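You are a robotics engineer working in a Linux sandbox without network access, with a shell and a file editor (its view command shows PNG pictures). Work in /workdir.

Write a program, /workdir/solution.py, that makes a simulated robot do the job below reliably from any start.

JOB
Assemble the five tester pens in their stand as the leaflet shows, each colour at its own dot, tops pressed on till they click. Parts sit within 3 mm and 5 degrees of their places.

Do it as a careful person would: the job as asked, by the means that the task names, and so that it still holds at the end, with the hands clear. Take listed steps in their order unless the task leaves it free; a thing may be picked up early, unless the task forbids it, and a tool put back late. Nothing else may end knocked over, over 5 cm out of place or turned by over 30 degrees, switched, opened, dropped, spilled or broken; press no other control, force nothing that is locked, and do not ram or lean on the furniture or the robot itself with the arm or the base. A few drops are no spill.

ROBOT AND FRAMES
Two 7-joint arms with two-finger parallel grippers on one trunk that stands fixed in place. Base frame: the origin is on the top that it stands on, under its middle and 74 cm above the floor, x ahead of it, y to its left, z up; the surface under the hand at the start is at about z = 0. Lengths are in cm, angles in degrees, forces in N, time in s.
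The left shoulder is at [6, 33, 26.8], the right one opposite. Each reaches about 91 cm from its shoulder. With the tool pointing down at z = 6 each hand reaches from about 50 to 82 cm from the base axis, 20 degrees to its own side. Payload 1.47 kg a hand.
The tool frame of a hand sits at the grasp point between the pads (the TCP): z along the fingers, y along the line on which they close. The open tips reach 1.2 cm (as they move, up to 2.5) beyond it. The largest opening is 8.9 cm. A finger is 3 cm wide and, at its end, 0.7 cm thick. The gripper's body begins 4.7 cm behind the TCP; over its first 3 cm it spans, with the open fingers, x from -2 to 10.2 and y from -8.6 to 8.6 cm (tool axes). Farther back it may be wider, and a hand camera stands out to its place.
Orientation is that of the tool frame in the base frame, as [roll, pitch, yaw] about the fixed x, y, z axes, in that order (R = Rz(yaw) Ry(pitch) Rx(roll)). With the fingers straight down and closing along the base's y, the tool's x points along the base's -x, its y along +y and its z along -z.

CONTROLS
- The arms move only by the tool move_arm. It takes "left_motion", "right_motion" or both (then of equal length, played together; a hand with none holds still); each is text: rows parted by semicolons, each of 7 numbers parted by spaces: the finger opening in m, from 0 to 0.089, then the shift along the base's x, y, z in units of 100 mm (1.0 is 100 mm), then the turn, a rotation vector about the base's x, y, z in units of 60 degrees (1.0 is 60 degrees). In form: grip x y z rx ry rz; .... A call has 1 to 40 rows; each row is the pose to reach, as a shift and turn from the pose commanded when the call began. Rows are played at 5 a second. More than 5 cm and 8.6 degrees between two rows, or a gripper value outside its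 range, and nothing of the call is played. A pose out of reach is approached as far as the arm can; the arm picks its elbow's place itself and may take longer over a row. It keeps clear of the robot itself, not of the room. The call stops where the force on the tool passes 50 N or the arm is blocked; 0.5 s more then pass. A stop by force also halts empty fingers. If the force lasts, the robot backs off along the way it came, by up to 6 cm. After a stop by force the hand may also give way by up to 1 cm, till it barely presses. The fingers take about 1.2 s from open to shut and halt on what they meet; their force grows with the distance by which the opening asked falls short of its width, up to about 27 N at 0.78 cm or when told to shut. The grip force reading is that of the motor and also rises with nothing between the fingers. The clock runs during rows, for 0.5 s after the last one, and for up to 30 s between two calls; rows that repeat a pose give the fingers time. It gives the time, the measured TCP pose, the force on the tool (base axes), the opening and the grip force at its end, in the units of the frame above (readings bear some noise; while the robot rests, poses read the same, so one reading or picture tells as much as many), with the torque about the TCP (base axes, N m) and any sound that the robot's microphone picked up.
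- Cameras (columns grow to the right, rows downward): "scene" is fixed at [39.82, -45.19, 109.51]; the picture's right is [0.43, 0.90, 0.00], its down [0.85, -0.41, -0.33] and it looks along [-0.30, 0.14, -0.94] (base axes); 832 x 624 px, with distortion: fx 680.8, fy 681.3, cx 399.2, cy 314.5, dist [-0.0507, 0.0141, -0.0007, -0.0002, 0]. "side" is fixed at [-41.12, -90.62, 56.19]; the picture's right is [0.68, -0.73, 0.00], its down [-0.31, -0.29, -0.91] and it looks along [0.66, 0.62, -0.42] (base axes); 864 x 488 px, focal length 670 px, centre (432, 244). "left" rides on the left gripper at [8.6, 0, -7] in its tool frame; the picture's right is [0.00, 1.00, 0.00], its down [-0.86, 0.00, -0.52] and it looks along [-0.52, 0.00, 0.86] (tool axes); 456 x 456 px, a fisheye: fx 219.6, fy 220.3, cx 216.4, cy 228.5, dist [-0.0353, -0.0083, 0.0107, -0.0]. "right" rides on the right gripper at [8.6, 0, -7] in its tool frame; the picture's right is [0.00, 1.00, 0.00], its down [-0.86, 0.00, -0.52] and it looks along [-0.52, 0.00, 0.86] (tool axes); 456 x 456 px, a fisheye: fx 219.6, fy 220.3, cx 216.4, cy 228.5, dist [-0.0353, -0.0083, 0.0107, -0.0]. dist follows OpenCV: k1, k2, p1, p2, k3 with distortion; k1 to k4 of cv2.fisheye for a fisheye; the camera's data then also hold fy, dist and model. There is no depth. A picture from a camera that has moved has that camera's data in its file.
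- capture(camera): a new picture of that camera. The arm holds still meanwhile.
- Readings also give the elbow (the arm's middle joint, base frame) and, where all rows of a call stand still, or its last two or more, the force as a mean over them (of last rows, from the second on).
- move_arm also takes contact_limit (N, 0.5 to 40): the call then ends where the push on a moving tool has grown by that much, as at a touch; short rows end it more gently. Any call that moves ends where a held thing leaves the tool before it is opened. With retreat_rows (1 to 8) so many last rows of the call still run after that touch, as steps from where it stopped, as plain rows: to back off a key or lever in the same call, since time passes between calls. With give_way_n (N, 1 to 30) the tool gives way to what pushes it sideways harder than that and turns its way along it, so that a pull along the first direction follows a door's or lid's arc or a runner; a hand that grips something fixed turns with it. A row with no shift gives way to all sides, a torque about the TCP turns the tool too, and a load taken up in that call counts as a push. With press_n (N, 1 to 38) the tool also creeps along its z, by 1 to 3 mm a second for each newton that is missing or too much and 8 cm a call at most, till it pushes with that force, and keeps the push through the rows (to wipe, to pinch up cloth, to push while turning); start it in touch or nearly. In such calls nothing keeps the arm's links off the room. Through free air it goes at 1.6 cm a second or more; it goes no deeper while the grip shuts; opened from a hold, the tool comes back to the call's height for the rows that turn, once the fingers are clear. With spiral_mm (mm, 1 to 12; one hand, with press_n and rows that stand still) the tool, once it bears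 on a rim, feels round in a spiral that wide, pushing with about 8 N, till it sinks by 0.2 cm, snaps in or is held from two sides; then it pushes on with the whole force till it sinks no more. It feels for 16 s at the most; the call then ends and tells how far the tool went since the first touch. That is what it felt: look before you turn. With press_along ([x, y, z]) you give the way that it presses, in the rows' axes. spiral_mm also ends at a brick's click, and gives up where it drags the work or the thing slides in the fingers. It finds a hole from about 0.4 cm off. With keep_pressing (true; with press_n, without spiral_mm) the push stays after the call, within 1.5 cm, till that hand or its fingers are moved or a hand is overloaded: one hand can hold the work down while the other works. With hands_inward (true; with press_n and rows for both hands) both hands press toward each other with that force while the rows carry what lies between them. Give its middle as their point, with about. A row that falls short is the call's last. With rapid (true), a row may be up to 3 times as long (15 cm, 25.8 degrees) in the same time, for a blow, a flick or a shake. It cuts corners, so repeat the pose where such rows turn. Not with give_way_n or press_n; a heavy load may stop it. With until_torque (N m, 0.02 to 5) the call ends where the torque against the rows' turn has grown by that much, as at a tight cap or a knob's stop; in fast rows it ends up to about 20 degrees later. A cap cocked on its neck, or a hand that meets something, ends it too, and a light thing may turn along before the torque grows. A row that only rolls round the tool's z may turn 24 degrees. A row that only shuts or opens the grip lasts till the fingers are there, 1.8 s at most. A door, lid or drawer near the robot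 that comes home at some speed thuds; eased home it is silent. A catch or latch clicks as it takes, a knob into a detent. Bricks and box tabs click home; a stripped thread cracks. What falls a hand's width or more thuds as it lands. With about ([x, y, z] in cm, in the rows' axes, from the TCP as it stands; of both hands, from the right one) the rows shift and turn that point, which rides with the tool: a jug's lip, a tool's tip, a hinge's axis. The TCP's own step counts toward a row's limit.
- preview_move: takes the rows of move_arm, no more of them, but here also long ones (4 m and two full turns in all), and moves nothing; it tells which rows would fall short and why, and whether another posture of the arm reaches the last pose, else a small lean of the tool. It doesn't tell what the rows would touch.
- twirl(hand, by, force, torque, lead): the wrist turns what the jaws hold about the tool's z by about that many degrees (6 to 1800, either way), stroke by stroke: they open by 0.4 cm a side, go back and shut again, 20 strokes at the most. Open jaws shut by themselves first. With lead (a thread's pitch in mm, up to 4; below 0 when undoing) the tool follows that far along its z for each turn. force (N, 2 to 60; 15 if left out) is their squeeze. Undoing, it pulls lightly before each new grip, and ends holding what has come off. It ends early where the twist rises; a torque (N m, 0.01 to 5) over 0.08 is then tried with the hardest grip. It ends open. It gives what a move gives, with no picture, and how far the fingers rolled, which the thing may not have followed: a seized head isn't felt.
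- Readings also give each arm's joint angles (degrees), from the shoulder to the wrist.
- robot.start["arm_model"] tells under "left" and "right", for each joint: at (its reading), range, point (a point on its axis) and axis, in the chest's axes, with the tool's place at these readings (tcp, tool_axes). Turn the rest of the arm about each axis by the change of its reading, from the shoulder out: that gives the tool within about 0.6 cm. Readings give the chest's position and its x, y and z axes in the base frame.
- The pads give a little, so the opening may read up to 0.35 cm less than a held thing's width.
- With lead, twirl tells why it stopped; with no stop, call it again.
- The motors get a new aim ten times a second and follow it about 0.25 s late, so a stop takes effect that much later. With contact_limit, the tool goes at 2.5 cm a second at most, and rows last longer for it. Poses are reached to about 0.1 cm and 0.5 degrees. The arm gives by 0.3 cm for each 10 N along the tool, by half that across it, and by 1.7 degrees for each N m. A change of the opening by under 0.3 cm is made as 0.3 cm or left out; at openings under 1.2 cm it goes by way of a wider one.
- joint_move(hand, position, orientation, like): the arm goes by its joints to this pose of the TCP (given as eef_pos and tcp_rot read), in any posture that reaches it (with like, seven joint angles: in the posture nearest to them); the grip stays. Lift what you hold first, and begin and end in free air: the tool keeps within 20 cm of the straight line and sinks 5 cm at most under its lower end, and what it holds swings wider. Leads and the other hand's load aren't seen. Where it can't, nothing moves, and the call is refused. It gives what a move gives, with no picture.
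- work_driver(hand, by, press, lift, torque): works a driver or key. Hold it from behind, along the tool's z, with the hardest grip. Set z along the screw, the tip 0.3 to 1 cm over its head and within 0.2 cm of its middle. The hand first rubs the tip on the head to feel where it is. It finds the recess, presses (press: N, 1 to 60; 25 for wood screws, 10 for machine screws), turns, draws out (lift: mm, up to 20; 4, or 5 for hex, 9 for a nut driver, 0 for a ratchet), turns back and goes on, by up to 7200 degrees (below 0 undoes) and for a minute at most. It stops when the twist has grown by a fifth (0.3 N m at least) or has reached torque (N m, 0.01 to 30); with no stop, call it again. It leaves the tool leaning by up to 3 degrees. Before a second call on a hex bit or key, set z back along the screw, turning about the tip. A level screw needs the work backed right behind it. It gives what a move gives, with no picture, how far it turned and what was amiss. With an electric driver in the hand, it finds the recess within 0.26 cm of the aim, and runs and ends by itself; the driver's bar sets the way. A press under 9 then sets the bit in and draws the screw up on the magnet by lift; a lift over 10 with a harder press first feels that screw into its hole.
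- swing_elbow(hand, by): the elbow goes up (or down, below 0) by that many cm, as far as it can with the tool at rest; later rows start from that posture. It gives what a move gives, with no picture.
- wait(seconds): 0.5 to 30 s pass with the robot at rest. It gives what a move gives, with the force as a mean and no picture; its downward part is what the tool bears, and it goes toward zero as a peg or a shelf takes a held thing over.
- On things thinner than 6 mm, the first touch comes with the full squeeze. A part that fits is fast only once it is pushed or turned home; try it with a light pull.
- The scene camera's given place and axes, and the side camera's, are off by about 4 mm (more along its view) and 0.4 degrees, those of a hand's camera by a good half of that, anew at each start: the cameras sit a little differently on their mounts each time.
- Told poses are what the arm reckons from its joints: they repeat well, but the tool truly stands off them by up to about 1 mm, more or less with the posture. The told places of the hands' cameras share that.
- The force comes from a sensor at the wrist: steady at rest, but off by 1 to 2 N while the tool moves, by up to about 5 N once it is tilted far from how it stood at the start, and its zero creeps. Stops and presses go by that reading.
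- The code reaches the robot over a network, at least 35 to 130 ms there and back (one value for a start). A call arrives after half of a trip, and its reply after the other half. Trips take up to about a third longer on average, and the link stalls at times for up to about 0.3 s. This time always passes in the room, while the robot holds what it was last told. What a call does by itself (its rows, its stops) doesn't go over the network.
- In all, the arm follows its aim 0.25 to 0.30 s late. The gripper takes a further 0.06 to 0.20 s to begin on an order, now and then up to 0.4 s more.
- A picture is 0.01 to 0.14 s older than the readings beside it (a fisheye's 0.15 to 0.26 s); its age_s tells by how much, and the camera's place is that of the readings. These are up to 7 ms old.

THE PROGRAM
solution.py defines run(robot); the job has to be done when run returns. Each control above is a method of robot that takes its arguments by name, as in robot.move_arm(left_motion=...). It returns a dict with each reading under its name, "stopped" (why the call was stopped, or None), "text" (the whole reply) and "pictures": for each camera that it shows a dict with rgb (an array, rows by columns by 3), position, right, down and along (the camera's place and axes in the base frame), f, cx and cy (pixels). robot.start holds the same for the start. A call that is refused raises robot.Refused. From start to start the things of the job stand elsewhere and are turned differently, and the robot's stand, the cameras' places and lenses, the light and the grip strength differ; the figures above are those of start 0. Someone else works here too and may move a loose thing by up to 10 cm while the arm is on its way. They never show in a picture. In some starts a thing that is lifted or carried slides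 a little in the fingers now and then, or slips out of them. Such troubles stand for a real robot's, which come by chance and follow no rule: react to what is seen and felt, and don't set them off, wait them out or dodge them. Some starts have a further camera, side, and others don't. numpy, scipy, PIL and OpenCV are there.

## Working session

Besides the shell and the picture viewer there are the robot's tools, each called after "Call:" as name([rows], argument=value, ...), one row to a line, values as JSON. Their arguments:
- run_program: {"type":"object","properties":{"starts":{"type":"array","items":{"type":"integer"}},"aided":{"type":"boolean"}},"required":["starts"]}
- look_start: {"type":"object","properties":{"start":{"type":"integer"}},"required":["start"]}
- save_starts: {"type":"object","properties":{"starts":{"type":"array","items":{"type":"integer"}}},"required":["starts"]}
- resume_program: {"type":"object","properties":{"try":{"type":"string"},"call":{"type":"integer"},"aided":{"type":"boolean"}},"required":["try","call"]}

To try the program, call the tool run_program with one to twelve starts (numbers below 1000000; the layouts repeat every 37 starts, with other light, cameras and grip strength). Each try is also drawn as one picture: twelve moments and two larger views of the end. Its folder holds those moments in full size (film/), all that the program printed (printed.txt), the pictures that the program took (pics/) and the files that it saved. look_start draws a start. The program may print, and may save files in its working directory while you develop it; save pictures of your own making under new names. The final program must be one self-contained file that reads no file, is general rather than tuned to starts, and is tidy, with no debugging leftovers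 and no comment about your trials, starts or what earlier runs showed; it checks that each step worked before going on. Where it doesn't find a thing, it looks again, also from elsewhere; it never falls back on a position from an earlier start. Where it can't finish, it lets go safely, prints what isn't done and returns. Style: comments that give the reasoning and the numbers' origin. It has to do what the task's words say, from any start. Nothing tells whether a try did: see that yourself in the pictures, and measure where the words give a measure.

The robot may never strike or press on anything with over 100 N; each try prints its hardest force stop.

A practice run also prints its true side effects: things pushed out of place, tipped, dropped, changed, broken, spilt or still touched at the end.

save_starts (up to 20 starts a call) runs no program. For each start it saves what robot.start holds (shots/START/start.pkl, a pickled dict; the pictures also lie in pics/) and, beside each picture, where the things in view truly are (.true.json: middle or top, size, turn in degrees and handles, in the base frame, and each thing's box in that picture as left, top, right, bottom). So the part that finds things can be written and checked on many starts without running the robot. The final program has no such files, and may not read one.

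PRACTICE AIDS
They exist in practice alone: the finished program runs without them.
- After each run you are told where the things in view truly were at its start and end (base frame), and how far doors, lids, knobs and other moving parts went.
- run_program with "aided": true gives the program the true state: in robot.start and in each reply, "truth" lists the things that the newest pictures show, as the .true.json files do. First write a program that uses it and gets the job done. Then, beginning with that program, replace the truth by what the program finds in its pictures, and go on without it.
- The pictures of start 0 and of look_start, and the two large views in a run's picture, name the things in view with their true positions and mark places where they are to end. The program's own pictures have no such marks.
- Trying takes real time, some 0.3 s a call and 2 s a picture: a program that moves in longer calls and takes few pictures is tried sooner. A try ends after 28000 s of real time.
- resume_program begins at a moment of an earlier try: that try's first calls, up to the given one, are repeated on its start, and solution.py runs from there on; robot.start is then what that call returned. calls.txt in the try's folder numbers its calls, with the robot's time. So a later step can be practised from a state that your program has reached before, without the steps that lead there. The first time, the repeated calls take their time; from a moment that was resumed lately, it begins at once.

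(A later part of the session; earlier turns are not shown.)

View /workdir/v/sheet0.png

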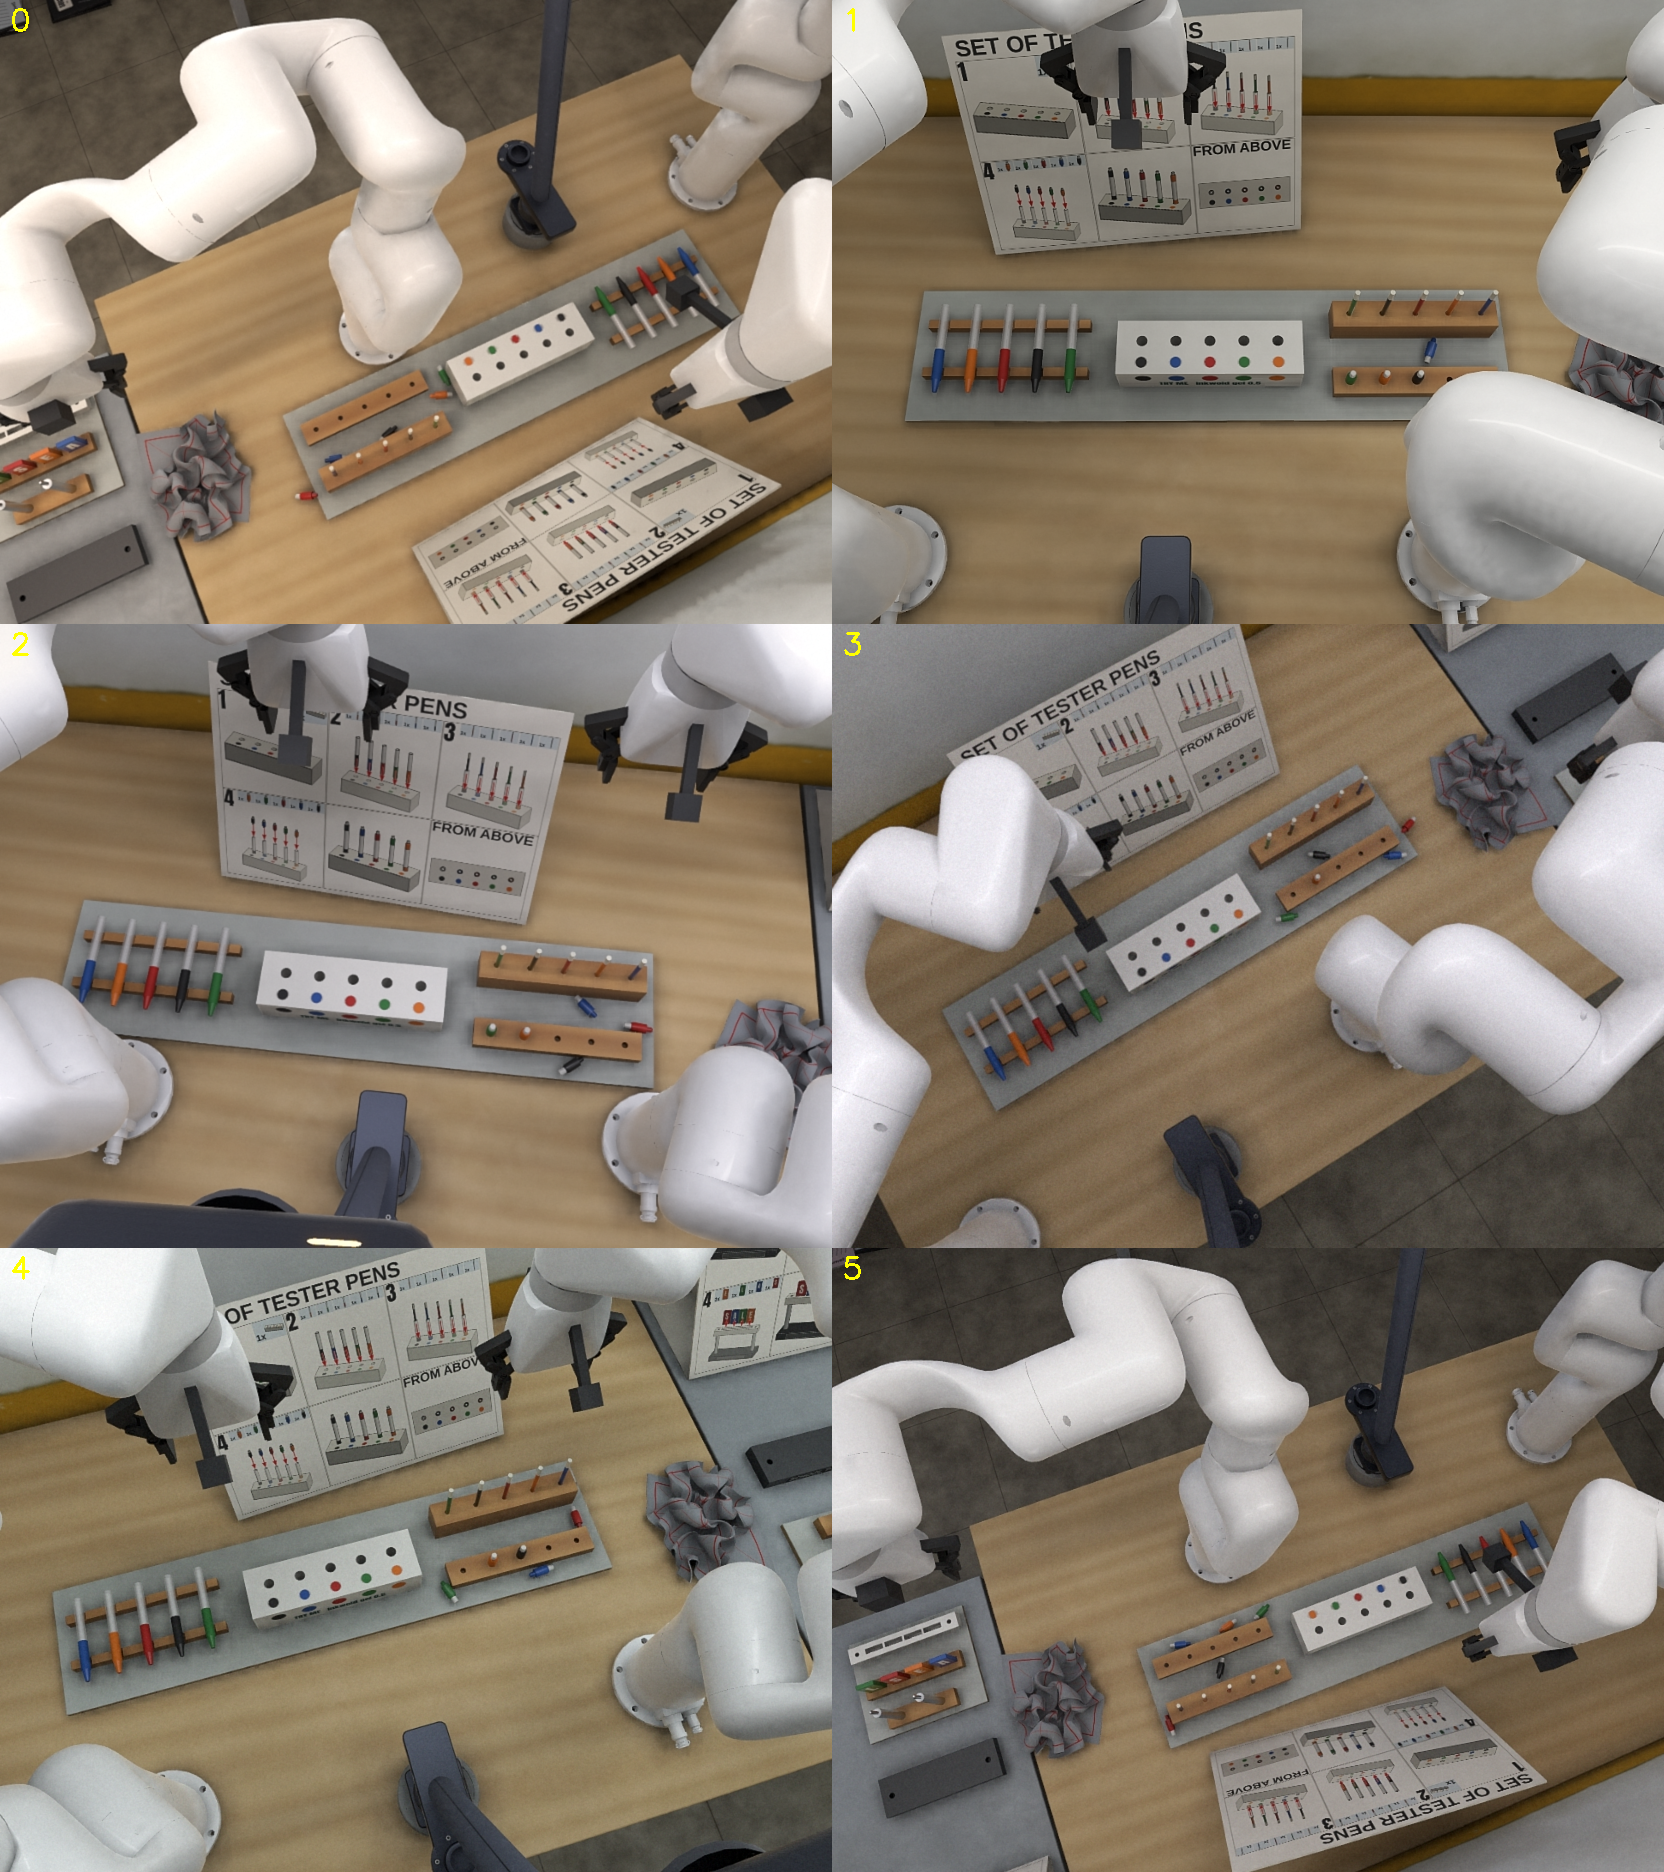

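```bash
cd /workdir; cat > truth.py <<'E'
import json,glob
def truth(i):
    d={}
    for f in glob.glob(f'shots/{i}/pics/*.true.json'):
        for t in json.load(open(f))['things']:
            d[t['name']]=t
    return d
E
python3 -c "
from truth import *
names=set()
for i in range(37):
    d=truth(i); names|=set(d)
    print(i,'bar',[(c[:3],*d[c+' pen barrel']['centre'][:2]) for c in ['blue','green'] if c+' pen barrel' in d], d['red pen barrel']['yaw'],'ref',[(c[:3],*d['bare '+c+' refill']['centre'][:2]) for c in ['green','blue'] if 'bare '+c+' refill' in d])
    print('     ',[(c[:3],*d[c+' pen top']['centre'],d[c+' pen top']['yaw'],d[c+' pen top']['tilt']) for c in ['green','orange','black','blue','red'] if c+' pen top' in d])
print(names)
"
```

```text
0 bar [('blu', 21.9, 20.0), ('gre', 21.9, 3.2)] -90.0 ref [('gre', 25.5, -32.1), ('blu', 25.5, -48.8)]
      [('gre', 18.4, -26.7, 1.5, 93.0, 90), ('ora', 21.0, -28.6, 1.5, 160.0, 90), ('bla', 22.9, -38.9, 1.5, 17.0, 90), ('blu', 23.0, -47.9, 1.5, -16.0, 90), ('red', 26.1, -54.4, 0.8, -112.0, 106)]
1 bar [('blu', 31.9, 30.0), ('gre', 31.9, 13.2)] -90.0 ref [('gre', 35.5, -22.2), ('blu', 35.5, -38.8)]
      [('gre', 27.6, -22.1, 3.5, -90.0, 0), ('ora', 27.6, -26.3, 3.5, -90.0, 0), ('bla', 27.6, -30.5, 3.5, -90.0, 0), ('blu', 31.9, -32.9, 1.5, 69.0, 90), ('red', 24.6, -39.7, 1.5, -24.0, 90)]
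2 bar [('blu', 21.9, 40.0), ('gre', 21.9, 23.2)] -90.0 ref [('gre', 25.5, -12.1), ('blu', 25.5, -28.8)]
      [('gre', 17.6, -12.1, 3.5, -90.0, 0), ('ora', 17.6, -16.3, 3.5, -90.0, 0), ('bla', 14.5, -22.5, 1.5, -143.0, 90), ('blu', 22.4, -24.1, 1.5, -42.0, 90), ('red', 20.2, -30.8, 1.5, -5.0, 90)]
3 bar [('blu', 31.9, 20.0), ('gre', 31.9, 3.2)] -90.0 ref [('gre', 35.5, -32.2), ('blu', 35.5, -48.8)]
      [('gre', 25.1, -29.5, 1.5, 160.0, 90), ('ora', 27.6, -36.3, 3.5, -90.0, 0), ('bla', 31.0, -39.2, 1.5, -39.0, 90), ('blu', 24.6, -49.4, 1.5, -28.0, 90), ('red', 27.8, -54.4, 0.8, -119.0, 106)]
4 bar [('blu', 31.9, 40.0), ('gre', 31.9, 23.2)] -90.0 ref [('gre', 35.5, -12.1), ('blu', 35.5, -28.8)]
      [('gre', 25.4, -9.4, 1.5, -73.0, 90), ('ora', 27.6, -16.3, 3.5, -90.0, 0), ('bla', 27.6, -20.5, 3.5, -90.0, 0), ('blu', 24.8, -22.8, 1.5, 5.0, 90), ('red', 31.2, -30.5, 1.5, -93.0, 90)]
5 bar [('blu', 26.9, 20.0), ('gre', 26.9, 3.2)] -90.0 ref [('gre', 30.5, -32.1), ('blu', 30.5, -48.8)]
      [('gre', 19.6, -30.2, 1.5, 26.0, 90), ('ora', 19.8, -36.7, 1.5, 14.0, 90), ('bla', 26.2, -40.4, 1.5, 57.0, 90), ('blu', 20.0, -45.5, 1.5, -14.0, 90), ('red', 32.1, -51.7, 1.5, 92.0, 90)]
6 bar [('blu', 31.9, 40.0), ('gre', 31.9, 23.2)] -90.0 ref [('gre', 35.5, -12.1), ('blu', 35.5, -28.8)]
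      [('gre', 27.6, -12.1, 3.5, -90.0, 0), ('ora', 27.6, -16.3, 3.5, -90.0, 0), ('bla', 31.0, -18.4, 1.5, 20.0, 90), ('blu', 32.6, -27.4, 1.5, 31.0, 90), ('red', 26.3, -32.3, 1.5, 38.0, 90)]
7 bar [('blu', 21.9, 25.0), ('gre', 21.9, 8.2)] -90.0 ref [('gre', 25.5, -27.1), ('blu', 25.5, -43.8)]
      [('gre', 17.6, -27.1, 3.5, -90.0, 0), ('ora', 15.0, -32.1, 1.5, -4.0, 90), ('bla', 17.6, -35.5, 3.5, -90.0, 0), ('blu', 22.8, -41.2, 1.5, -15.0, 90), ('red', 22.3, -45.1, 1.5, -5.0, 90)]
8 bar [('blu', 21.9, 30.0), ('gre', 21.9, 13.2)] -90.0 ref [('gre', 25.5, -22.2), ('blu', 25.5, -38.8)]
      [('gre', 17.6, -22.1, 3.5, -90.0, 0), ('ora', 14.4, -25.6, 1.5, -33.0, 90), ('bla', 20.7, -30.4, 1.5, 37.0, 90), ('blu', 17.6, -34.7, 3.5, -90.0, 0), ('red', 20.6, -48.0, 0.6, 118.0, 90)]
9 bar [('blu', 21.9, 20.0), ('gre', 21.9, 3.2)] -90.0 ref [('gre', 25.5, -32.2), ('blu', 25.5, -48.8)]
      [('gre', 17.6, -32.1, 3.5, -90.0, 0), ('ora', 21.6, -38.1, 1.5, 107.0, 90), ('bla', 17.6, -40.5, 3.5, -90.0, 0), ('blu', 14.6, -43.4, 1.5, 0.0, 90), ('red', 20.0, -52.2, 1.5, 57.0, 90)]
10 bar [('blu', 21.9, 40.0), ('gre', 21.9, 23.2)] -90.0 ref [('gre', 25.5, -12.1), ('blu', 25.5, -28.8)]
      [('gre', 17.6, -12.1, 3.5, -90.0, 0), ('ora', 17.6, -16.3, 3.5, -90.0, 0), ('bla', 17.6, -20.5, 3.5, -90.0, 0), ('blu', 21.9, -26.0, 1.5, 50.0, 90), ('red', 21.7, -31.5, 1.5, -35.0, 90)]
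11 bar [('blu', 26.9, 15.0), ('gre', 26.9, -1.8)] -90.0 ref [('gre', 30.5, -37.2), ('blu', 30.5, -53.8)]
      [('gre', 22.6, -37.1, 3.5, -90.0, 0), ('ora', 22.6, -41.3, 3.5, -90.0, 0), ('bla', 26.9, -43.1, 1.5, 39.0, 90), ('blu', 26.5, -48.3, 1.5, 65.0, 90), ('red', 19.8, -57.3, 1.5, -14.0, 90)]
12 bar [('blu', 26.9, 25.0), ('gre', 26.9, 8.2)] -90.0 ref [('gre', 30.5, -27.1), ('blu', 30.5, -43.8)]
      [('gre', 22.6, -27.1, 3.5, -90.0, 0), ('ora', 19.4, -31.9, 1.5, -36.0, 90), ('bla', 25.7, -33.8, 1.5, -29.0, 90), ('blu', 27.1, -41.7, 1.5, 133.0, 90), ('red', 27.6, -44.1, 1.5, 146.0, 90)]
13 bar [('blu', 31.9, 40.0), ('gre', 31.9, 23.2)] -90.0 ref [('gre', 35.5, -12.2), ('blu', 35.5, -28.8)]
      [('gre', 27.6, -12.1, 3.5, -90.0, 0), ('ora', 24.4, -17.9, 1.5, 33.0, 90), ('bla', 32.4, -19.8, 1.5, 42.0, 90), ('blu', 24.2, -21.5, 1.5, 50.0, 90), ('red', 24.2, -29.6, 1.5, -43.0, 90)]
14 bar [('blu', 31.9, 40.0), ('gre', 31.9, 23.2)] -90.0 ref [('gre', 35.5, -12.1), ('blu', 35.5, -28.8)]
      [('gre', 27.6, -12.1, 3.5, -90.0, 0), ('ora', 27.6, -16.3, 3.5, -90.0, 0), ('bla', 31.3, -21.6, 1.5, -33.0, 90), ('blu', 25.1, -23.9, 1.5, -6.0, 90), ('red', 24.6, -28.4, 1.5, -27.0, 90)]
15 bar [('blu', 26.9, 15.0), ('gre', 26.9, -1.8)] -90.0 ref [('gre', 30.5, -37.1), ('blu', 30.5, -53.8)]
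      [('gre', 22.0, -33.2, 1.5, 52.0, 90), ('ora', 22.6, -41.3, 3.5, -90.0, 0), ('bla', 26.1, -46.6, 1.5, -24.0, 90), ('blu', 25.8, -51.1, 1.5, -40.0, 90), ('red', 30.5, -59.0, 0.6, 67.0, 90)]
16 bar [('blu', 21.9, 40.0), ('gre', 21.9, 23.2)] -90.0 ref [('gre', 25.5, -12.1), ('blu', 25.5, -28.8)]
      [('gre', 17.6, -12.1, 3.5, -90.0, 0), ('ora', 17.6, -16.3, 3.5, -90.0, 0), ('bla', 17.6, -20.5, 3.5, -90.0, 0), ('blu', 14.5, -25.1, 1.5, 3.0, 90), ('red', 20.3, -31.4, 1.5, -56.0, 90)]
17 bar [('blu', 21.9, 20.0), ('gre', 21.9, 3.2)] -90.0 ref [('gre', 25.5, -32.2), ('blu', 25.5, -48.8)]
      [('gre', 14.9, -31.6, 1.5, -2.0, 90), ('ora', 21.5, -37.9, 1.5, -46.0, 90), ('bla', 17.6, -40.5, 3.5, -90.0, 0), ('blu', 21.0, -42.5, 1.5, -2.0, 90), ('red', 15.5, -56.0, 0.6, -129.0, 90)]
18 bar [('blu', 26.9, 20.0), ('gre', 26.9, 3.2)] -90.0 ref [('gre', 30.5, -32.1), ('blu', 30.5, -48.8)]
      [('gre', 22.6, -32.1, 3.5, -90.0, 0), ('ora', 22.6, -36.3, 3.5, -90.0, 0), ('bla', 26.7, -39.8, 1.5, -24.0, 90), ('blu', 20.0, -43.1, 1.5, -3.0, 90), ('red', 21.4, -52.3, 1.5, 48.0, 90)]
19 bar [('blu', 21.9, 25.0), ('gre', 21.9, 8.2)] -90.0 ref [('gre', 25.5, -27.2), ('blu', 25.5, -43.8)]
      [('gre', 17.6, -27.1, 3.5, -90.0, 0), ('ora', 17.6, -31.3, 3.5, -90.0, 0), ('bla', 14.8, -38.0, 1.5, -13.0, 90), ('blu', 15.3, -46.4, 1.5, 39.0, 90), ('red', 23.7, -49.7, 0.6, -120.0, 90)]
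20 bar [('blu', 26.9, 20.0), ('gre', 26.9, 3.2)] -90.0 ref [('gre', 30.5, -32.2), ('blu', 30.5, -48.8)]
      [('gre', 22.6, -32.1, 3.5, -90.0, 0), ('ora', 22.6, -36.3, 3.5, -90.0, 0), ('bla', 22.6, -40.5, 3.5, -90.0, 0), ('blu', 26.1, -44.1, 1.5, 12.0, 90), ('red', 27.1, -47.9, 1.5, 57.0, 90)]
21 bar [('blu', 21.9, 30.0), ('gre', 21.9, 13.2)] -90.0 ref [('gre', 25.5, -22.2), ('blu', 25.5, -38.8)]
      [('gre', 14.2, -19.4, 1.5, -158.0, 90), ('ora', 17.6, -26.3, 3.5, -90.0, 0), ('bla', 17.6, -30.5, 3.5, -90.0, 0), ('blu', 22.2, -36.0, 1.5, -41.0, 90), ('red', 18.6, -50.0, 0.6, -83.0, 90)]
22 bar [('blu', 31.9, 40.0), ('gre', 31.9, 23.2)] -90.0 ref [('gre', 35.5, -12.1), ('blu', 35.5, -28.8)]
      [('gre', 27.6, -12.1, 3.5, -90.0, 0), ('ora', 27.6, -16.3, 3.5, -90.0, 0), ('bla', 24.9, -20.4, 1.5, -3.0, 90), ('blu', 24.7, -26.1, 1.5, -24.0, 90), ('red', 30.4, -30.7, 1.5, -30.0, 90)]
23 bar [('blu', 21.9, 40.0), ('gre', 21.9, 23.2)] -90.0 ref [('gre', 25.5, -12.1), ('blu', 25.5, -28.8)]
      [('gre', 17.6, -12.1, 3.5, -90.0, 0), ('ora', 17.6, -16.3, 3.5, -90.0, 0), ('bla', 20.7, -19.2, 1.5, 7.0, 90), ('blu', 22.7, -24.5, 1.5, -23.0, 90), ('red', 19.8, -31.8, 1.5, -94.0, 90)]
24 bar [('blu', 21.9, 40.0), ('gre', 21.9, 23.2)] -90.0 ref [('gre', 25.5, -12.1), ('blu', 25.5, -28.8)]
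      [('gre', 17.6, -12.1, 3.5, -90.0, 0), ('ora', 17.6, -16.3, 3.5, -90.0, 0), ('bla', 20.2, -20.6, 1.5, -22.0, 90), ('blu', 22.8, -26.2, 1.5, -57.0, 90), ('red', 21.7, -30.0, 1.5, 171.0, 90)]
25 bar [('blu', 21.9, 15.0), ('gre', 21.9, -1.8)] -90.0 ref [('gre', 25.5, -37.2), ('blu', 25.5, -53.8)]
      [('gre', 17.6, -37.1, 3.5, -90.0, 0), ('ora', 21.2, -43.0, 1.5, 42.0, 90), ('bla', 23.0, -48.0, 1.5, 31.0, 90), ('blu', 17.6, -49.7, 3.5, -90.0, 0), ('red', 22.5, -51.5, 1.5, 123.0, 90)]
26 bar [('blu', 26.9, 20.0), ('gre', 26.9, 3.2)] -90.0 ref [('gre', 30.5, -32.1), ('blu', 30.5, -48.8)]
      [('gre', 22.6, -32.1, 3.5, -90.0, 0), ('ora', 26.8, -37.5, 1.5, 153.0, 90), ('bla', 22.6, -40.5, 3.5, -90.0, 0), ('blu', 22.6, -44.7, 3.5, -90.0, 0), ('red', 32.0, -56.4, 0.6, 105.0, 90)]
27 bar [('blu', 26.9, 15.0), ('gre', 26.9, -1.8)] -90.0 ref [('gre', 30.5, -37.1), ('blu', 30.5, -53.8)]
      [('gre', 22.6, -37.1, 3.5, -90.0, 0), ('ora', 22.6, -41.3, 3.5, -90.0, 0), ('bla', 25.3, -45.7, 1.5, 13.0, 90), ('blu', 22.6, -49.7, 3.5, -90.0, 0), ('red', 19.2, -61.1, 0.6, -69.0, 90)]
28 bar [('blu', 21.9, 30.0), ('gre', 21.9, 13.2)] -90.0 ref [('gre', 25.5, -22.1), ('blu', 25.5, -38.8)]
      [('gre', 14.7, -23.1, 1.5, -31.0, 90), ('ora', 17.6, -26.3, 3.5, -90.0, 0), ('bla', 17.6, -30.5, 3.5, -90.0, 0), ('blu', 21.2, -32.1, 1.5, -5.0, 90), ('red', 20.8, -35.3, 1.5, 15.0, 90)]
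29 bar [('blu', 31.9, 40.0), ('gre', 31.9, 23.2)] -90.0 ref [('gre', 35.5, -12.1), ('blu', 35.5, -28.8)]
      [('gre', 27.6, -12.1, 3.5, -90.0, 0), ('ora', 24.9, -13.7, 1.5, 2.0, 90), ('bla', 31.2, -18.1, 1.5, -41.0, 90), ('blu', 25.0, -25.7, 1.5, -3.0, 90), ('red', 24.3, -29.4, 1.5, -38.0, 90)]
30 bar [('blu', 26.9, 20.0), ('gre', 26.9, 3.2)] -90.0 ref [('gre', 30.5, -32.2), ('blu', 30.5, -48.8)]
      [('gre', 22.6, -32.1, 3.5, -90.0, 0), ('ora', 19.9, -36.7, 1.5, -11.0, 90), ('bla', 27.7, -41.9, 1.5, -22.0, 90), ('blu', 28.0, -45.1, 1.5, -14.0, 90), ('red', 25.3, -52.3, 1.5, 72.0, 90)]
31 bar [('blu', 21.9, 40.0), ('gre', 21.9, 23.2)] -90.0 ref [('gre', 25.5, -12.1), ('blu', 25.5, -28.8)]
      [('gre', 17.6, -12.1, 3.5, -90.0, 0), ('ora', 17.6, -16.3, 3.5, -90.0, 0), ('bla', 17.6, -20.5, 3.5, -90.0, 0), ('blu', 22.0, -22.3, 1.5, 48.0, 90), ('red', 24.9, -32.2, 1.5, 78.0, 90)]
32 bar [('blu', 21.9, 40.0), ('gre', 21.9, 23.2)] -90.0 ref [('gre', 25.5, -12.1), ('blu', 25.5, -28.8)]
      [('gre', 17.6, -12.1, 3.5, -90.0, 0), ('ora', 17.6, -16.3, 3.5, -90.0, 0), ('bla', 21.5, -20.1, 1.5, -45.0, 90), ('blu', 22.2, -23.1, 1.5, -38.0, 90), ('red', 15.0, -25.0, 1.5, -15.0, 90)]
33 bar [('blu', 21.9, 15.0), ('gre', 21.9, -1.8)] -90.0 ref [('gre', 25.5, -37.1), ('blu', 25.5, -53.8)]
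      [('gre', 18.0, -33.3, 1.5, 46.0, 90), ('ora', 14.6, -41.0, 1.5, -30.0, 90), ('bla', 21.0, -49.6, 1.5, 26.0, 90), ('blu', 22.9, -51.1, 1.5, -2.0, 90), ('red', 23.6, -61.8, 0.6, -107.0, 90)]
34 bar [('blu', 21.9, 20.0), ('gre', 21.9, 3.2)] -90.0 ref [('gre', 25.5, -32.2), ('blu', 25.5, -48.8)]
      [('gre', 17.6, -32.1, 3.5, -90.0, 0), ('ora', 17.6, -36.3, 3.5, -90.0, 0), ('bla', 17.6, -40.5, 3.5, -90.0, 0), ('blu', 22.6, -47.1, 1.5, -24.0, 90), ('red', 14.9, -52.8, 1.5, 52.0, 90)]
35 bar [('blu', 21.9, 40.0), ('gre', 21.9, 23.2)] -90.0 ref [('gre', 25.5, -12.1), ('blu', 25.5, -28.8)]
      [('gre', 17.6, -12.1, 3.5, -90.0, 0), ('ora', 14.9, -14.8, 1.5, 3.0, 90), ('bla', 21.2, -22.9, 1.5, 88.0, 90), ('blu', 17.6, -24.7, 3.5, -90.0, 0), ('red', 22.8, -26.9, 1.5, -3.0, 90)]
36 bar [('blu', 26.9, 20.0), ('gre', 26.9, 3.2)] -90.0 ref [('gre', 30.5, -32.2), ('blu', 30.5, -48.8)]
      [('gre', 22.6, -32.1, 3.5, -90.0, 0), ('ora', 19.7, -35.9, 1.5, -15.0, 90), ('bla', 25.7, -41.0, 1.5, -1.0, 90), ('blu', 19.8, -48.0, 1.5, -15.0, 90), ('red', 26.8, -54.8, 0.6, 157.0, 90)]
{'black pen barrel', 'bare orange refill', 'blue pen top', 'practice cloth', 'bare blue refill', 'green pen barrel', 'bare green refill', 'green pen top', 'sign post', 'pen tester stand', 'orange pen top', 'blue letter tile', 'bare black refill', 'tester pen leaflet', 'red pen top', 'black pen top', 'orange pen barrel', 'blue pen barrel', 'red pen barrel', 'bare red refill'}
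```

Call:
look_start(start=1)

```text
time_s: 0.0
left_eef_pos: [46.22, 2.04, 33.19]
left_tcp_rot: [-180.0, 0.0, 179.9]
left_force: [0.0, 0.0, 0.0]
left_moment: [0.0, 0.0, 0.0]
left_width: 8.89
left_grasp_force: 0.0
left_joint angles: [31.0, 5.7, 7.0, 93.1, -0.7, 81.2, -142.0]
left_elbow: [12.6, 28.28, 55.41]
right_eef_pos: [41.51, -47.11, 28.06]
right_tcp_rot: [-180.0, 0.1, -180.0]
right_force: [0.0, 0.0, 0.0]
right_moment: [0.0, 0.0, 0.0]
right_width: 8.89
right_grasp_force: 0.0
right_joint angles: [-65.3, -24.1, 37.0, 126.6, 14.9, 73.5, 145.0]
right_elbow: [5.51, -24.31, 55.31]
chest position: [-0.02, -0.01, 26.79]
chest axes: [[1.0, 0.0, 0.0], [0.0, 1.0, 0.0], [0.0, 0.0, 1.0]]
pictures: runs/003_start1/pics/000_scene.png, runs/003_start1/pics/000_right.png, runs/003_start1/pics/000_left.png, runs/003_start1/pics/000_side.png
```

View /workdir/runs/003_start1/pics/000_scene.png

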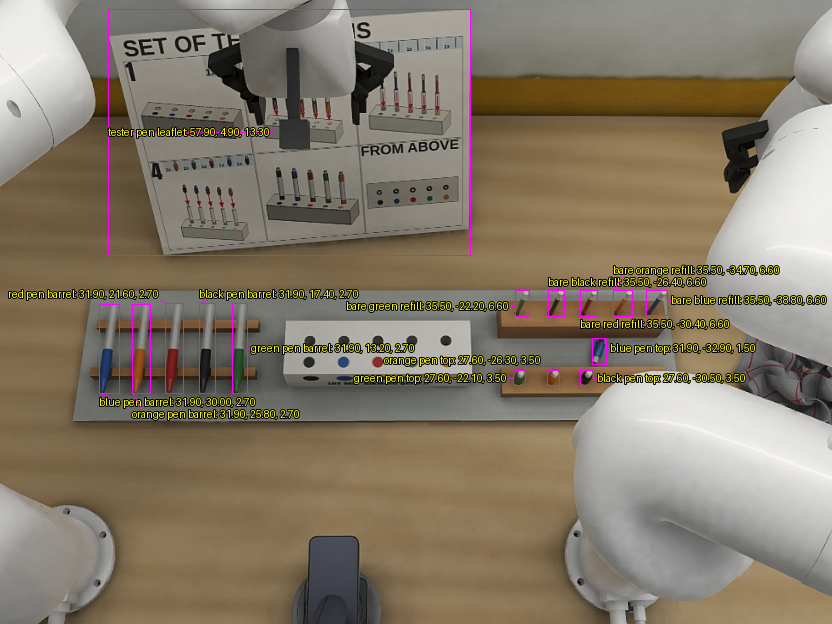

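View /workdir/runs/003_start1/pics/000_side.png

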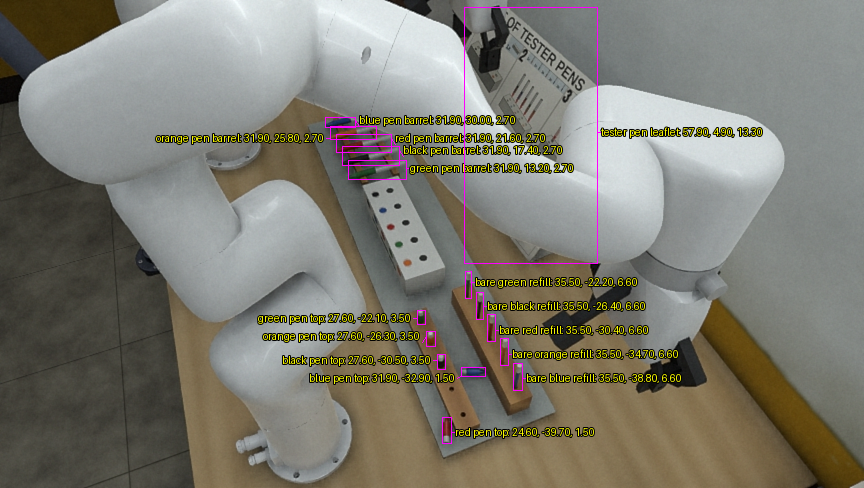

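```bash
cd /workdir; python3 -c "
from truth import *
for i in range(37):
    d=truth(i)
    for k in ['pen tester stand','tester pen leaflet','practice cloth']:
        if k in d: print(i,d[k])
" | head -60
```

```text
1 {'name': 'tester pen leaflet', 'centre': [57.9, 4.9, 13.3], 'size': [42.0, 19.3, 26.5], 'yaw': -85.0, 'tilt': 0, 'foot_top_z': [0.0, 26.5], 'box': [101, 164, 386, 342]}
2 {'name': 'tester pen leaflet', 'centre': [44.4, 4.3, 13.3], 'size': [42.0, 19.3, 26.5], 'yaw': -94.0, 'tilt': 0, 'foot_top_z': [0.0, 26.5], 'box': [41, 138, 330, 304]}
4 {'name': 'tester pen leaflet', 'centre': [55.8, -3.6, 13.3], 'size': [42.0, 19.3, 26.5], 'yaw': -85.0, 'tilt': 0, 'foot_top_z': [0.0, 26.5], 'box': [30, 193, 250, 360]}
5 {'name': 'pen tester stand', 'centre': [25.8, -14.5, 3.4], 'size': [23.0, 7.0, 5.0], 'yaw': -90.0, 'tilt': 0, 'foot_top_z': [0.9, 5.9], 'box': [59, 55, 232, 129]}
6 {'name': 'pen tester stand', 'centre': [30.8, 5.5, 3.4], 'size': [23.0, 7.0, 5.0], 'yaw': -90.0, 'tilt': 0, 'foot_top_z': [0.9, 5.9], 'box': [103, 96, 281, 151]}
7 {'name': 'tester pen leaflet', 'centre': [43.4, -20.0, 13.3], 'size': [42.0, 19.3, 26.5], 'yaw': -89.0, 'tilt': 0, 'foot_top_z': [0.0, 26.5], 'box': [4, 134, 298, 327]}
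8 {'name': 'tester pen leaflet', 'centre': [47.9, -0.1, 13.3], 'size': [42.0, 19.3, 26.5], 'yaw': -89.0, 'tilt': 0, 'foot_top_z': [0.0, 26.5], 'box': [86, 131, 442, 337]}
9 {'name': 'tester pen leaflet', 'centre': [45.3, -15.0, 13.3], 'size': [42.0, 19.3, 26.5], 'yaw': -90.0, 'tilt': 0, 'foot_top_z': [0.0, 26.5], 'box': [-2, 148, 306, 353]}
10 {'name': 'tester pen leaflet', 'centre': [49.4, 7.2, 13.3], 'size': [42.0, 19.3, 26.5], 'yaw': -92.0, 'tilt': 0, 'foot_top_z': [0.0, 26.5], 'box': [13, 148, 391, 337]}
11 {'name': 'tester pen leaflet', 'centre': [53.4, -15.1, 13.3], 'size': [42.0, 19.3, 26.5], 'yaw': -89.0, 'tilt': 0, 'foot_top_z': [0.0, 26.5], 'box': [21, 185, 307, 368]}
12 {'name': 'tester pen leaflet', 'centre': [50.7, -21.4, 13.3], 'size': [42.0, 19.3, 26.5], 'yaw': -90.0, 'tilt': 0, 'foot_top_z': [0.0, 26.5], 'box': [-20, 130, 228, 354]}
13 {'name': 'pen tester stand', 'centre': [30.8, 5.5, 3.4], 'size': [23.0, 7.0, 5.0], 'yaw': -90.0, 'tilt': 0, 'foot_top_z': [0.9, 5.9], 'box': [131, 99, 286, 143]}
14 {'name': 'pen tester stand', 'centre': [30.8, 5.5, 3.4], 'size': [23.0, 7.0, 5.0], 'yaw': -90.0, 'tilt': 0, 'foot_top_z': [0.9, 5.9], 'box': [107, 102, 256, 152]}
15 {'name': 'tester pen leaflet', 'centre': [51.5, -20.1, 13.3], 'size': [42.0, 19.3, 26.5], 'yaw': -85.0, 'tilt': 0, 'foot_top_z': [0.0, 26.5], 'box': [-6, 136, 318, 368]}
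16 {'name': 'tester pen leaflet', 'centre': [45.8, 6.0, 13.3], 'size': [42.0, 19.3, 26.5], 'yaw': -84.0, 'tilt': 0, 'foot_top_z': [0.0, 26.5], 'box': [67, 151, 365, 316]}
17 {'name': 'tester pen leaflet', 'centre': [45.1, -7.2, 13.3], 'size': [42.0, 19.3, 26.5], 'yaw': -95.0, 'tilt': 0, 'foot_top_z': [0.0, 26.5], 'box': [2, 109, 356, 290]}
18 {'name': 'tester pen leaflet', 'centre': [50.4, -22.9, 13.3], 'size': [42.0, 19.3, 26.5], 'yaw': -87.0, 'tilt': 0, 'foot_top_z': [0.0, 26.5], 'box': [-1, 166, 259, 373]}
19 {'name': 'tester pen leaflet', 'centre': [48.7, -17.7, 13.3], 'size': [42.0, 19.3, 26.5], 'yaw': -89.0, 'tilt': 0, 'foot_top_z': [0.0, 26.5], 'box': [-7, 117, 262, 299]}
20 {'name': 'tester pen leaflet', 'centre': [53.9, -7.3, 13.3], 'size': [42.0, 19.3, 26.5], 'yaw': -87.0, 'tilt': 0, 'foot_top_z': [0.0, 26.5], 'box': [27, 150, 337, 340]}
22 {'name': 'tester pen leaflet', 'centre': [53.7, 2.6, 13.3], 'size': [42.0, 19.3, 26.5], 'yaw': -94.0, 'tilt': 0, 'foot_top_z': [0.0, 26.5], 'box': [38, 189, 327, 362]}
23 {'name': 'tester pen leaflet', 'centre': [46.5, 6.5, 13.3], 'size': [42.0, 19.3, 26.5], 'yaw': -87.0, 'tilt': 0, 'foot_top_z': [0.0, 26.5], 'box': [42, 163, 382, 341]}
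24 {'name': 'tester pen leaflet', 'centre': [45.9, 6.4, 13.3], 'size': [42.0, 19.3, 26.5], 'yaw': -84.0, 'tilt': 0, 'foot_top_z': [0.0, 26.5], 'box': [55, 151, 349, 322]}
25 {'name': 'practice cloth', 'centre': [16.0, -73.8, 1.5], 'corners': [[5.2, -80.6, 0.2], [22.9, -80.5, 1.5], [25.8, -69.1, 0.1], [7.3, -67.1, 2.0]], 'top_z': 5.0, 'own_corners': [[7.3, -67.1, 2.0], [5.2, -80.6, 0.2], [23.8, -79.4, 1.2], [25.8, -69.1, 0.1]], 'lies_open': 0.31}
26 {'name': 'tester pen leaflet', 'centre': [51.0, -4.8, 13.3], 'size': [42.0, 19.3, 26.5], 'yaw': -95.0, 'tilt': 0, 'foot_top_z': [0.0, 26.5], 'box': [60, 170, 351, 339]}
28 {'name': 'tester pen leaflet', 'centre': [44.3, -2.4, 13.3], 'size': [42.0, 19.3, 26.5], 'yaw': -96.0, 'tilt': 0, 'foot_top_z': [0.0, 26.5], 'box': [70, 139, 382, 314]}
29 {'name': 'tester pen leaflet', 'centre': [53.5, 10.8, 13.3], 'size': [42.0, 19.3, 26.5], 'yaw': -87.0, 'tilt': 0, 'foot_top_z': [0.0, 26.5], 'box': [86, 184, 332, 332]}
31 {'name': 'tester pen leaflet', 'centre': [45.6, 3.5, 13.3], 'size': [42.0, 19.3, 26.5], 'yaw': -90.0, 'tilt': 0, 'foot_top_z': [0.0, 26.5], 'box': [29, 155, 319, 328]}
32 {'name': 'tester pen leaflet', 'centre': [49.4, 2.8, 13.3], 'size': [42.0, 19.3, 26.5], 'yaw': -91.0, 'tilt': 0, 'foot_top_z': [0.0, 26.5], 'box': [23, 173, 321, 357]}
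33 {'name': 'tester pen leaflet', 'centre': [45.5, -11.8, 13.3], 'size': [42.0, 19.3, 26.5], 'yaw': -93.0, 'tilt': 0, 'foot_top_z': [0.0, 26.5], 'box': [24, 140, 309, 321]}
35 {'name': 'tester pen leaflet', 'centre': [46.7, 11.2, 13.3], 'size': [42.0, 19.3, 26.5], 'yaw': -89.0, 'tilt': 0, 'foot_top_z': [0.0, 26.5], 'box': [27, 144, 398, 312]}
36 {'name': 'tester pen leaflet', 'centre': [52.1, -19.7, 13.3], 'size': [42.0, 19.3, 26.5], 'yaw': -88.0, 'tilt': 0, 'foot_top_z': [0.0, 26.5], 'box': [24, 176, 288, 353]}
```

```bash
cd /workdir; cat > lib0.py <<'E'
import numpy as np, cv2, pickle
from scipy.spatial.transform import Rotation as Rot
def rpy(a): return Rot.from_euler('xyz',a,degrees=True).as_matrix()
def frame(z,x):
    z=np.array(z,float);z/=np.linalg.norm(z);x=np.array(x,float);x=x-z*(x@z);x/=np.linalg.norm(x)
    return np.column_stack([x,np.cross(z,x),z])
DOWN=frame([0,0,-1],[-1,0,0])
def Rz(a): return Rot.from_euler('z',a,degrees=True).as_matrix()
def Ry(a): return Rot.from_euler('y',a,degrees=True).as_matrix()
def Rx(a): return Rot.from_euler('x',a,degrees=True).as_matrix()
class B:
    def __init__(s,robot):
        s.r=robot; s.last=robot.start; s.grip={h:min(8.9,robot.start[h+'_width']) for h in('left','right')}; s.n=0; s.log=[]
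    def pose(s,h): return np.array(s.last[h+'_eef_pos']),rpy(s.last[h+'_tcp_rot'])
    def go(s,h,p=None,R=None,g=None,step=3.0,hold=1,**kw):
        p0,R0=s.pose(h)
        p=p0 if p is None else np.array(p,float); R=R0 if R is None else R
        if g is not None: s.grip[h]=g
        d=p-p0; rv=Rot.from_matrix(R@R0.T).as_rotvec(degrees=True)
        n=max(1,int(np.ceil(max(np.linalg.norm(d)/step,np.linalg.norm(rv)/7))))
        ts=[min(1,(i+1)/n) for i in range(n+hold)]
        rows=';'.join(' '.join('%.5f'%v for v in [s.grip[h]/100,*(d*t/10),*(rv*t/60)]) for t in ts)
        s.last=s.r.move_arm(**{h+'_motion':rows},**kw)
        L=s.last
        print(h,'->',np.round(p,2),'at',L[h+'_eef_pos'],L[h+'_tcp_rot'],'F',L[h+'_force'],'w',L[h+'_width'],'q',L[h+'_joint angles'],L['stopped'],list(L.get('pictures',{})))
        return L
    def cap(s,c):
        r=s.r.capture(camera=c); s.log.append(r); return r
    def dump(s): pickle.dump(s.log,open('log.pkl','wb'))
E
cat lib0.py > solution.py; cat >> solution.py <<'E'
def run(robot):
    b=B(robot)
    r=b.go('left',[36,5,30],DOWN)
    print(r['text'])
    # leaflet
    for p in ([44,16,24],[49,5,24],[49,-6,24],[43,15,14],[44,4,14],[45,-6,14]):
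        b.go('left',p,Ry(-20)@DOWN); r=b.cap('left')
    print(r['text'])
    b.go('left',[36,5,25],DOWN)
    b.go('left',[32,-4.5,12],DOWN); b.cap('left')
    b.go('left',[32,21.6,12],DOWN); b.cap('left')
    b.go('left',[32,21.6,6],DOWN); b.cap('left')
    b.go('left',[32,21.6,26],DOWN)
    b.go('right',[35.5,-30,18],DOWN); b.cap('right')
    b.go('right',[27.6,-30,18],DOWN); b.cap('right')
    b.go('right',[27.6,-30,9],DOWN); b.cap('right')
    b.go('right',[27.6,-30,18],DOWN)
    b.cap('scene');b.cap('side')
    b.dump()
E
```

```text
(no output)
```

Call:
run_program(starts=[1], aided=true)

```text
start 1: the program ran to its end; ended at 32 s after 30 calls; force stops 0; side effects: none; picture: runs/004_start1/film.png
truly, at the start (base frame, cm): black pen barrel middle [31.9, 17.4, 2.7], turned -90.0 degrees; bare black refill middle [35.5, -26.4, 6.6], turned -90.0 degrees; blue pen barrel middle [31.9, 30.0, 2.7], turned -90.0 degrees; bare blue refill middle [35.5, -38.8, 6.6], turned -90.0 degrees; red pen barrel middle [31.9, 21.6, 2.7], turned -90.0 degrees; bare red refill middle [35.5, -30.4, 6.6], turned -90.0 degrees; green pen barrel middle [31.9, 13.2, 2.7], turned -90.0 degrees; bare green refill middle [35.5, -22.2, 6.6], turned -90.0 degrees; orange pen barrel middle [31.9, 25.8, 2.7], turned -90.0 degrees; bare orange refill middle [35.5, -34.7, 6.6], turned -90.0 degrees; black pen top middle [27.6, -30.5, 3.5], turned -90.0 degrees; blue pen top middle [31.9, -32.9, 1.5], turned 69.0 degrees; red pen top middle [24.6, -39.7, 1.5], turned -24.0 degrees; green pen top middle [27.6, -22.1, 3.5], turned -90.0 degrees; orange pen top middle [27.6, -26.3, 3.5], turned -90.0 degrees; tester pen leaflet middle [57.9, 4.9, 13.3],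 turned -85.0 degrees
truly, at the end (base frame, cm): black pen barrel middle [31.9, 17.4, 2.7], turned -90.0 degrees; bare black refill middle [35.5, -26.4, 6.6], turned -90.0 degrees; blue pen barrel middle [31.9, 30.0, 2.7], turned -90.0 degrees; bare blue refill middle [35.5, -38.8, 6.6], turned -90.0 degrees; red pen barrel middle [31.9, 21.6, 2.7], turned -90.0 degrees; bare red refill middle [35.5, -30.4, 6.6], turned -90.0 degrees; green pen barrel middle [31.9, 13.2, 2.7], turned -90.0 degrees; bare green refill middle [35.5, -22.2, 6.6], turned -90.0 degrees; orange pen barrel middle [31.9, 25.8, 2.7], turned -90.0 degrees; bare orange refill middle [35.5, -34.7, 6.6], turned -90.0 degrees; black pen top middle [27.6, -30.5, 3.5], turned -90.0 degrees; blue pen top middle [31.9, -32.9, 1.5], turned 69.0 degrees; red pen top middle [24.6, -39.7, 1.5], turned -24.0 degrees; green pen top middle [27.6, -22.1, 3.5], turned -90.0 degrees; orange pen top middle [27.6, -26.3, 3.5], turned -90.0 degrees; pen parts board middle [31.8, -4.5, 2.6], turned -90.0 degrees
t_elbow: [5.51, -24.31, 55.31]
left joints allow a turn about the tool's z of: [40.0, -350.0]
chest position: [-0.02, -0.01, 26.79]
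chest axes: [[1.0, 0.0, 0.0], [0.0, 1.0, 0.0], [0.0, 0.0, 1.0]]
left -> [44. 16. 24.] at [44.0, 16.0, 24.01] [179.9, 19.7, -179.9] F [-0.2, -0.1, 0.5] w 8.89 q [25.0, -22.7, 2.6, 143.2, -12.0, 42.6, -144.8] None []
left -> [49.  5. 24.] at [49.02, 4.98, 23.93] [179.9, 20.1, 180.0] F [-0.1, 0.1, 0.2] w 8.89 q [27.0, -2.7, 9.9, 123.6, -16.7, 44.1, -132.5] None []
left -> [49. -6. 24.] at [48.98, -6.03, 24.1] [-179.7, 19.9, -179.9] F [0.1, 0.0, 0.4] w 8.89 q [32.8, 11.3, 15.0, 106.0, -22.3, 51.1, -120.5] None []
left -> [43. 15. 14.] at [43.01, 15.07, 14.02] [179.9, 20.1, 180.0] F [0.1, -0.3, 0.4] w 8.89 q [22.7, -12.8, 5.1, 152.5, -20.7, 23.8, -134.4] None []
left -> [44.  4. 14.] at [43.97, 3.92, 13.93] [179.8, 20.0, 179.9] F [-0.1, 0.1, 0.2] w 8.89 q [26.4, 0.9, 14.1, 136.8, -27.3, 29.8, -117.3] None []
left -> [45. -6. 14.] at [45.05, -5.99, 14.0] [-179.7, 19.9, -179.9] F [-0.4, 0.3, 0.5] w 8.89 q [32.2, 14.5, 17.3, 118.9, -31.9, 37.7, -107.7] None []
taken
left -> [36.  5. 25.] at [35.94, 5.04, 25.04] [-180.0, 0.2, -179.9] F [-0.3, -0.1, 0.3] w 8.89 q [25.7, -12.9, 16.1, 126.3, 3.8, 66.0, -140.1] None []
left -> [32.  -4.5 12. ] at [32.03, -4.58, 11.96] [-180.0, 0.2, 180.0] F [-0.2, 0.1, 0.7] w 8.89 q [31.6, 6.8, 24.0, 128.8, -4.1, 45.0, -121.6] None []
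left -> [32.  21.6 12. ] at [31.99, 21.67, 12.08] [-179.8, -0.2, 179.9] F [-0.2, -0.5, 0.6] w 8.89 q [20.0, -28.0, 3.6, 162.3, 2.8, 45.9, -158.8] None []
left -> [32.  21.6  6. ] at [31.96, 21.64, 5.95] [179.9, 0.1, 179.9] F [0.0, -0.2, 0.6] w 8.89 q [20.2, -16.2, 4.1, 166.1, 2.0, 30.1, -157.7] None []
left -> [32.  21.6 26. ] at [32.06, 21.54, 26.06] [179.9, 0.1, 179.9] F [-0.3, -0.2, 0.2] w 8.89 q [20.5, -38.7, 2.7, 145.1, 1.6, 73.5, -158.0] None []
right -> [ 35.5 -30.   18. ] at [35.44, -29.98, 18.0] [-180.0, 0.0, -180.0] F [0.2, 0.0, -0.1] w 8.89 q [-44.6, -46.0, 45.7, 152.3, 33.8, 67.5, 156.6] None []
right -> [ 27.6 -30.   18. ] at [27.64, -30.06, 17.96] [179.9, 0.1, -180.0] F [0.2, 0.0, -0.1] w 8.89 q [-34.3, -65.5, 36.4, 163.6, 33.5, 78.9, 155.5] None []
right -> [ 27.6 -30.    9. ] at [27.56, -29.98, 9.04] [-180.0, -0.1, 180.0] F [0.3, -0.2, 0.4] w 8.89 q [-23.2, -49.8, 40.6, 174.3, 37.8, 54.4, 161.4] None []
right -> [ 27.6 -30.   18. ] at [27.63, -30.03, 18.05] [-180.0, -0.1, 180.0] F [0.3, 0.0, 0.0] w 8.89 q [-26.2, -60.9, 30.3, 164.1, 27.1, 75.0, 162.0] None []
```

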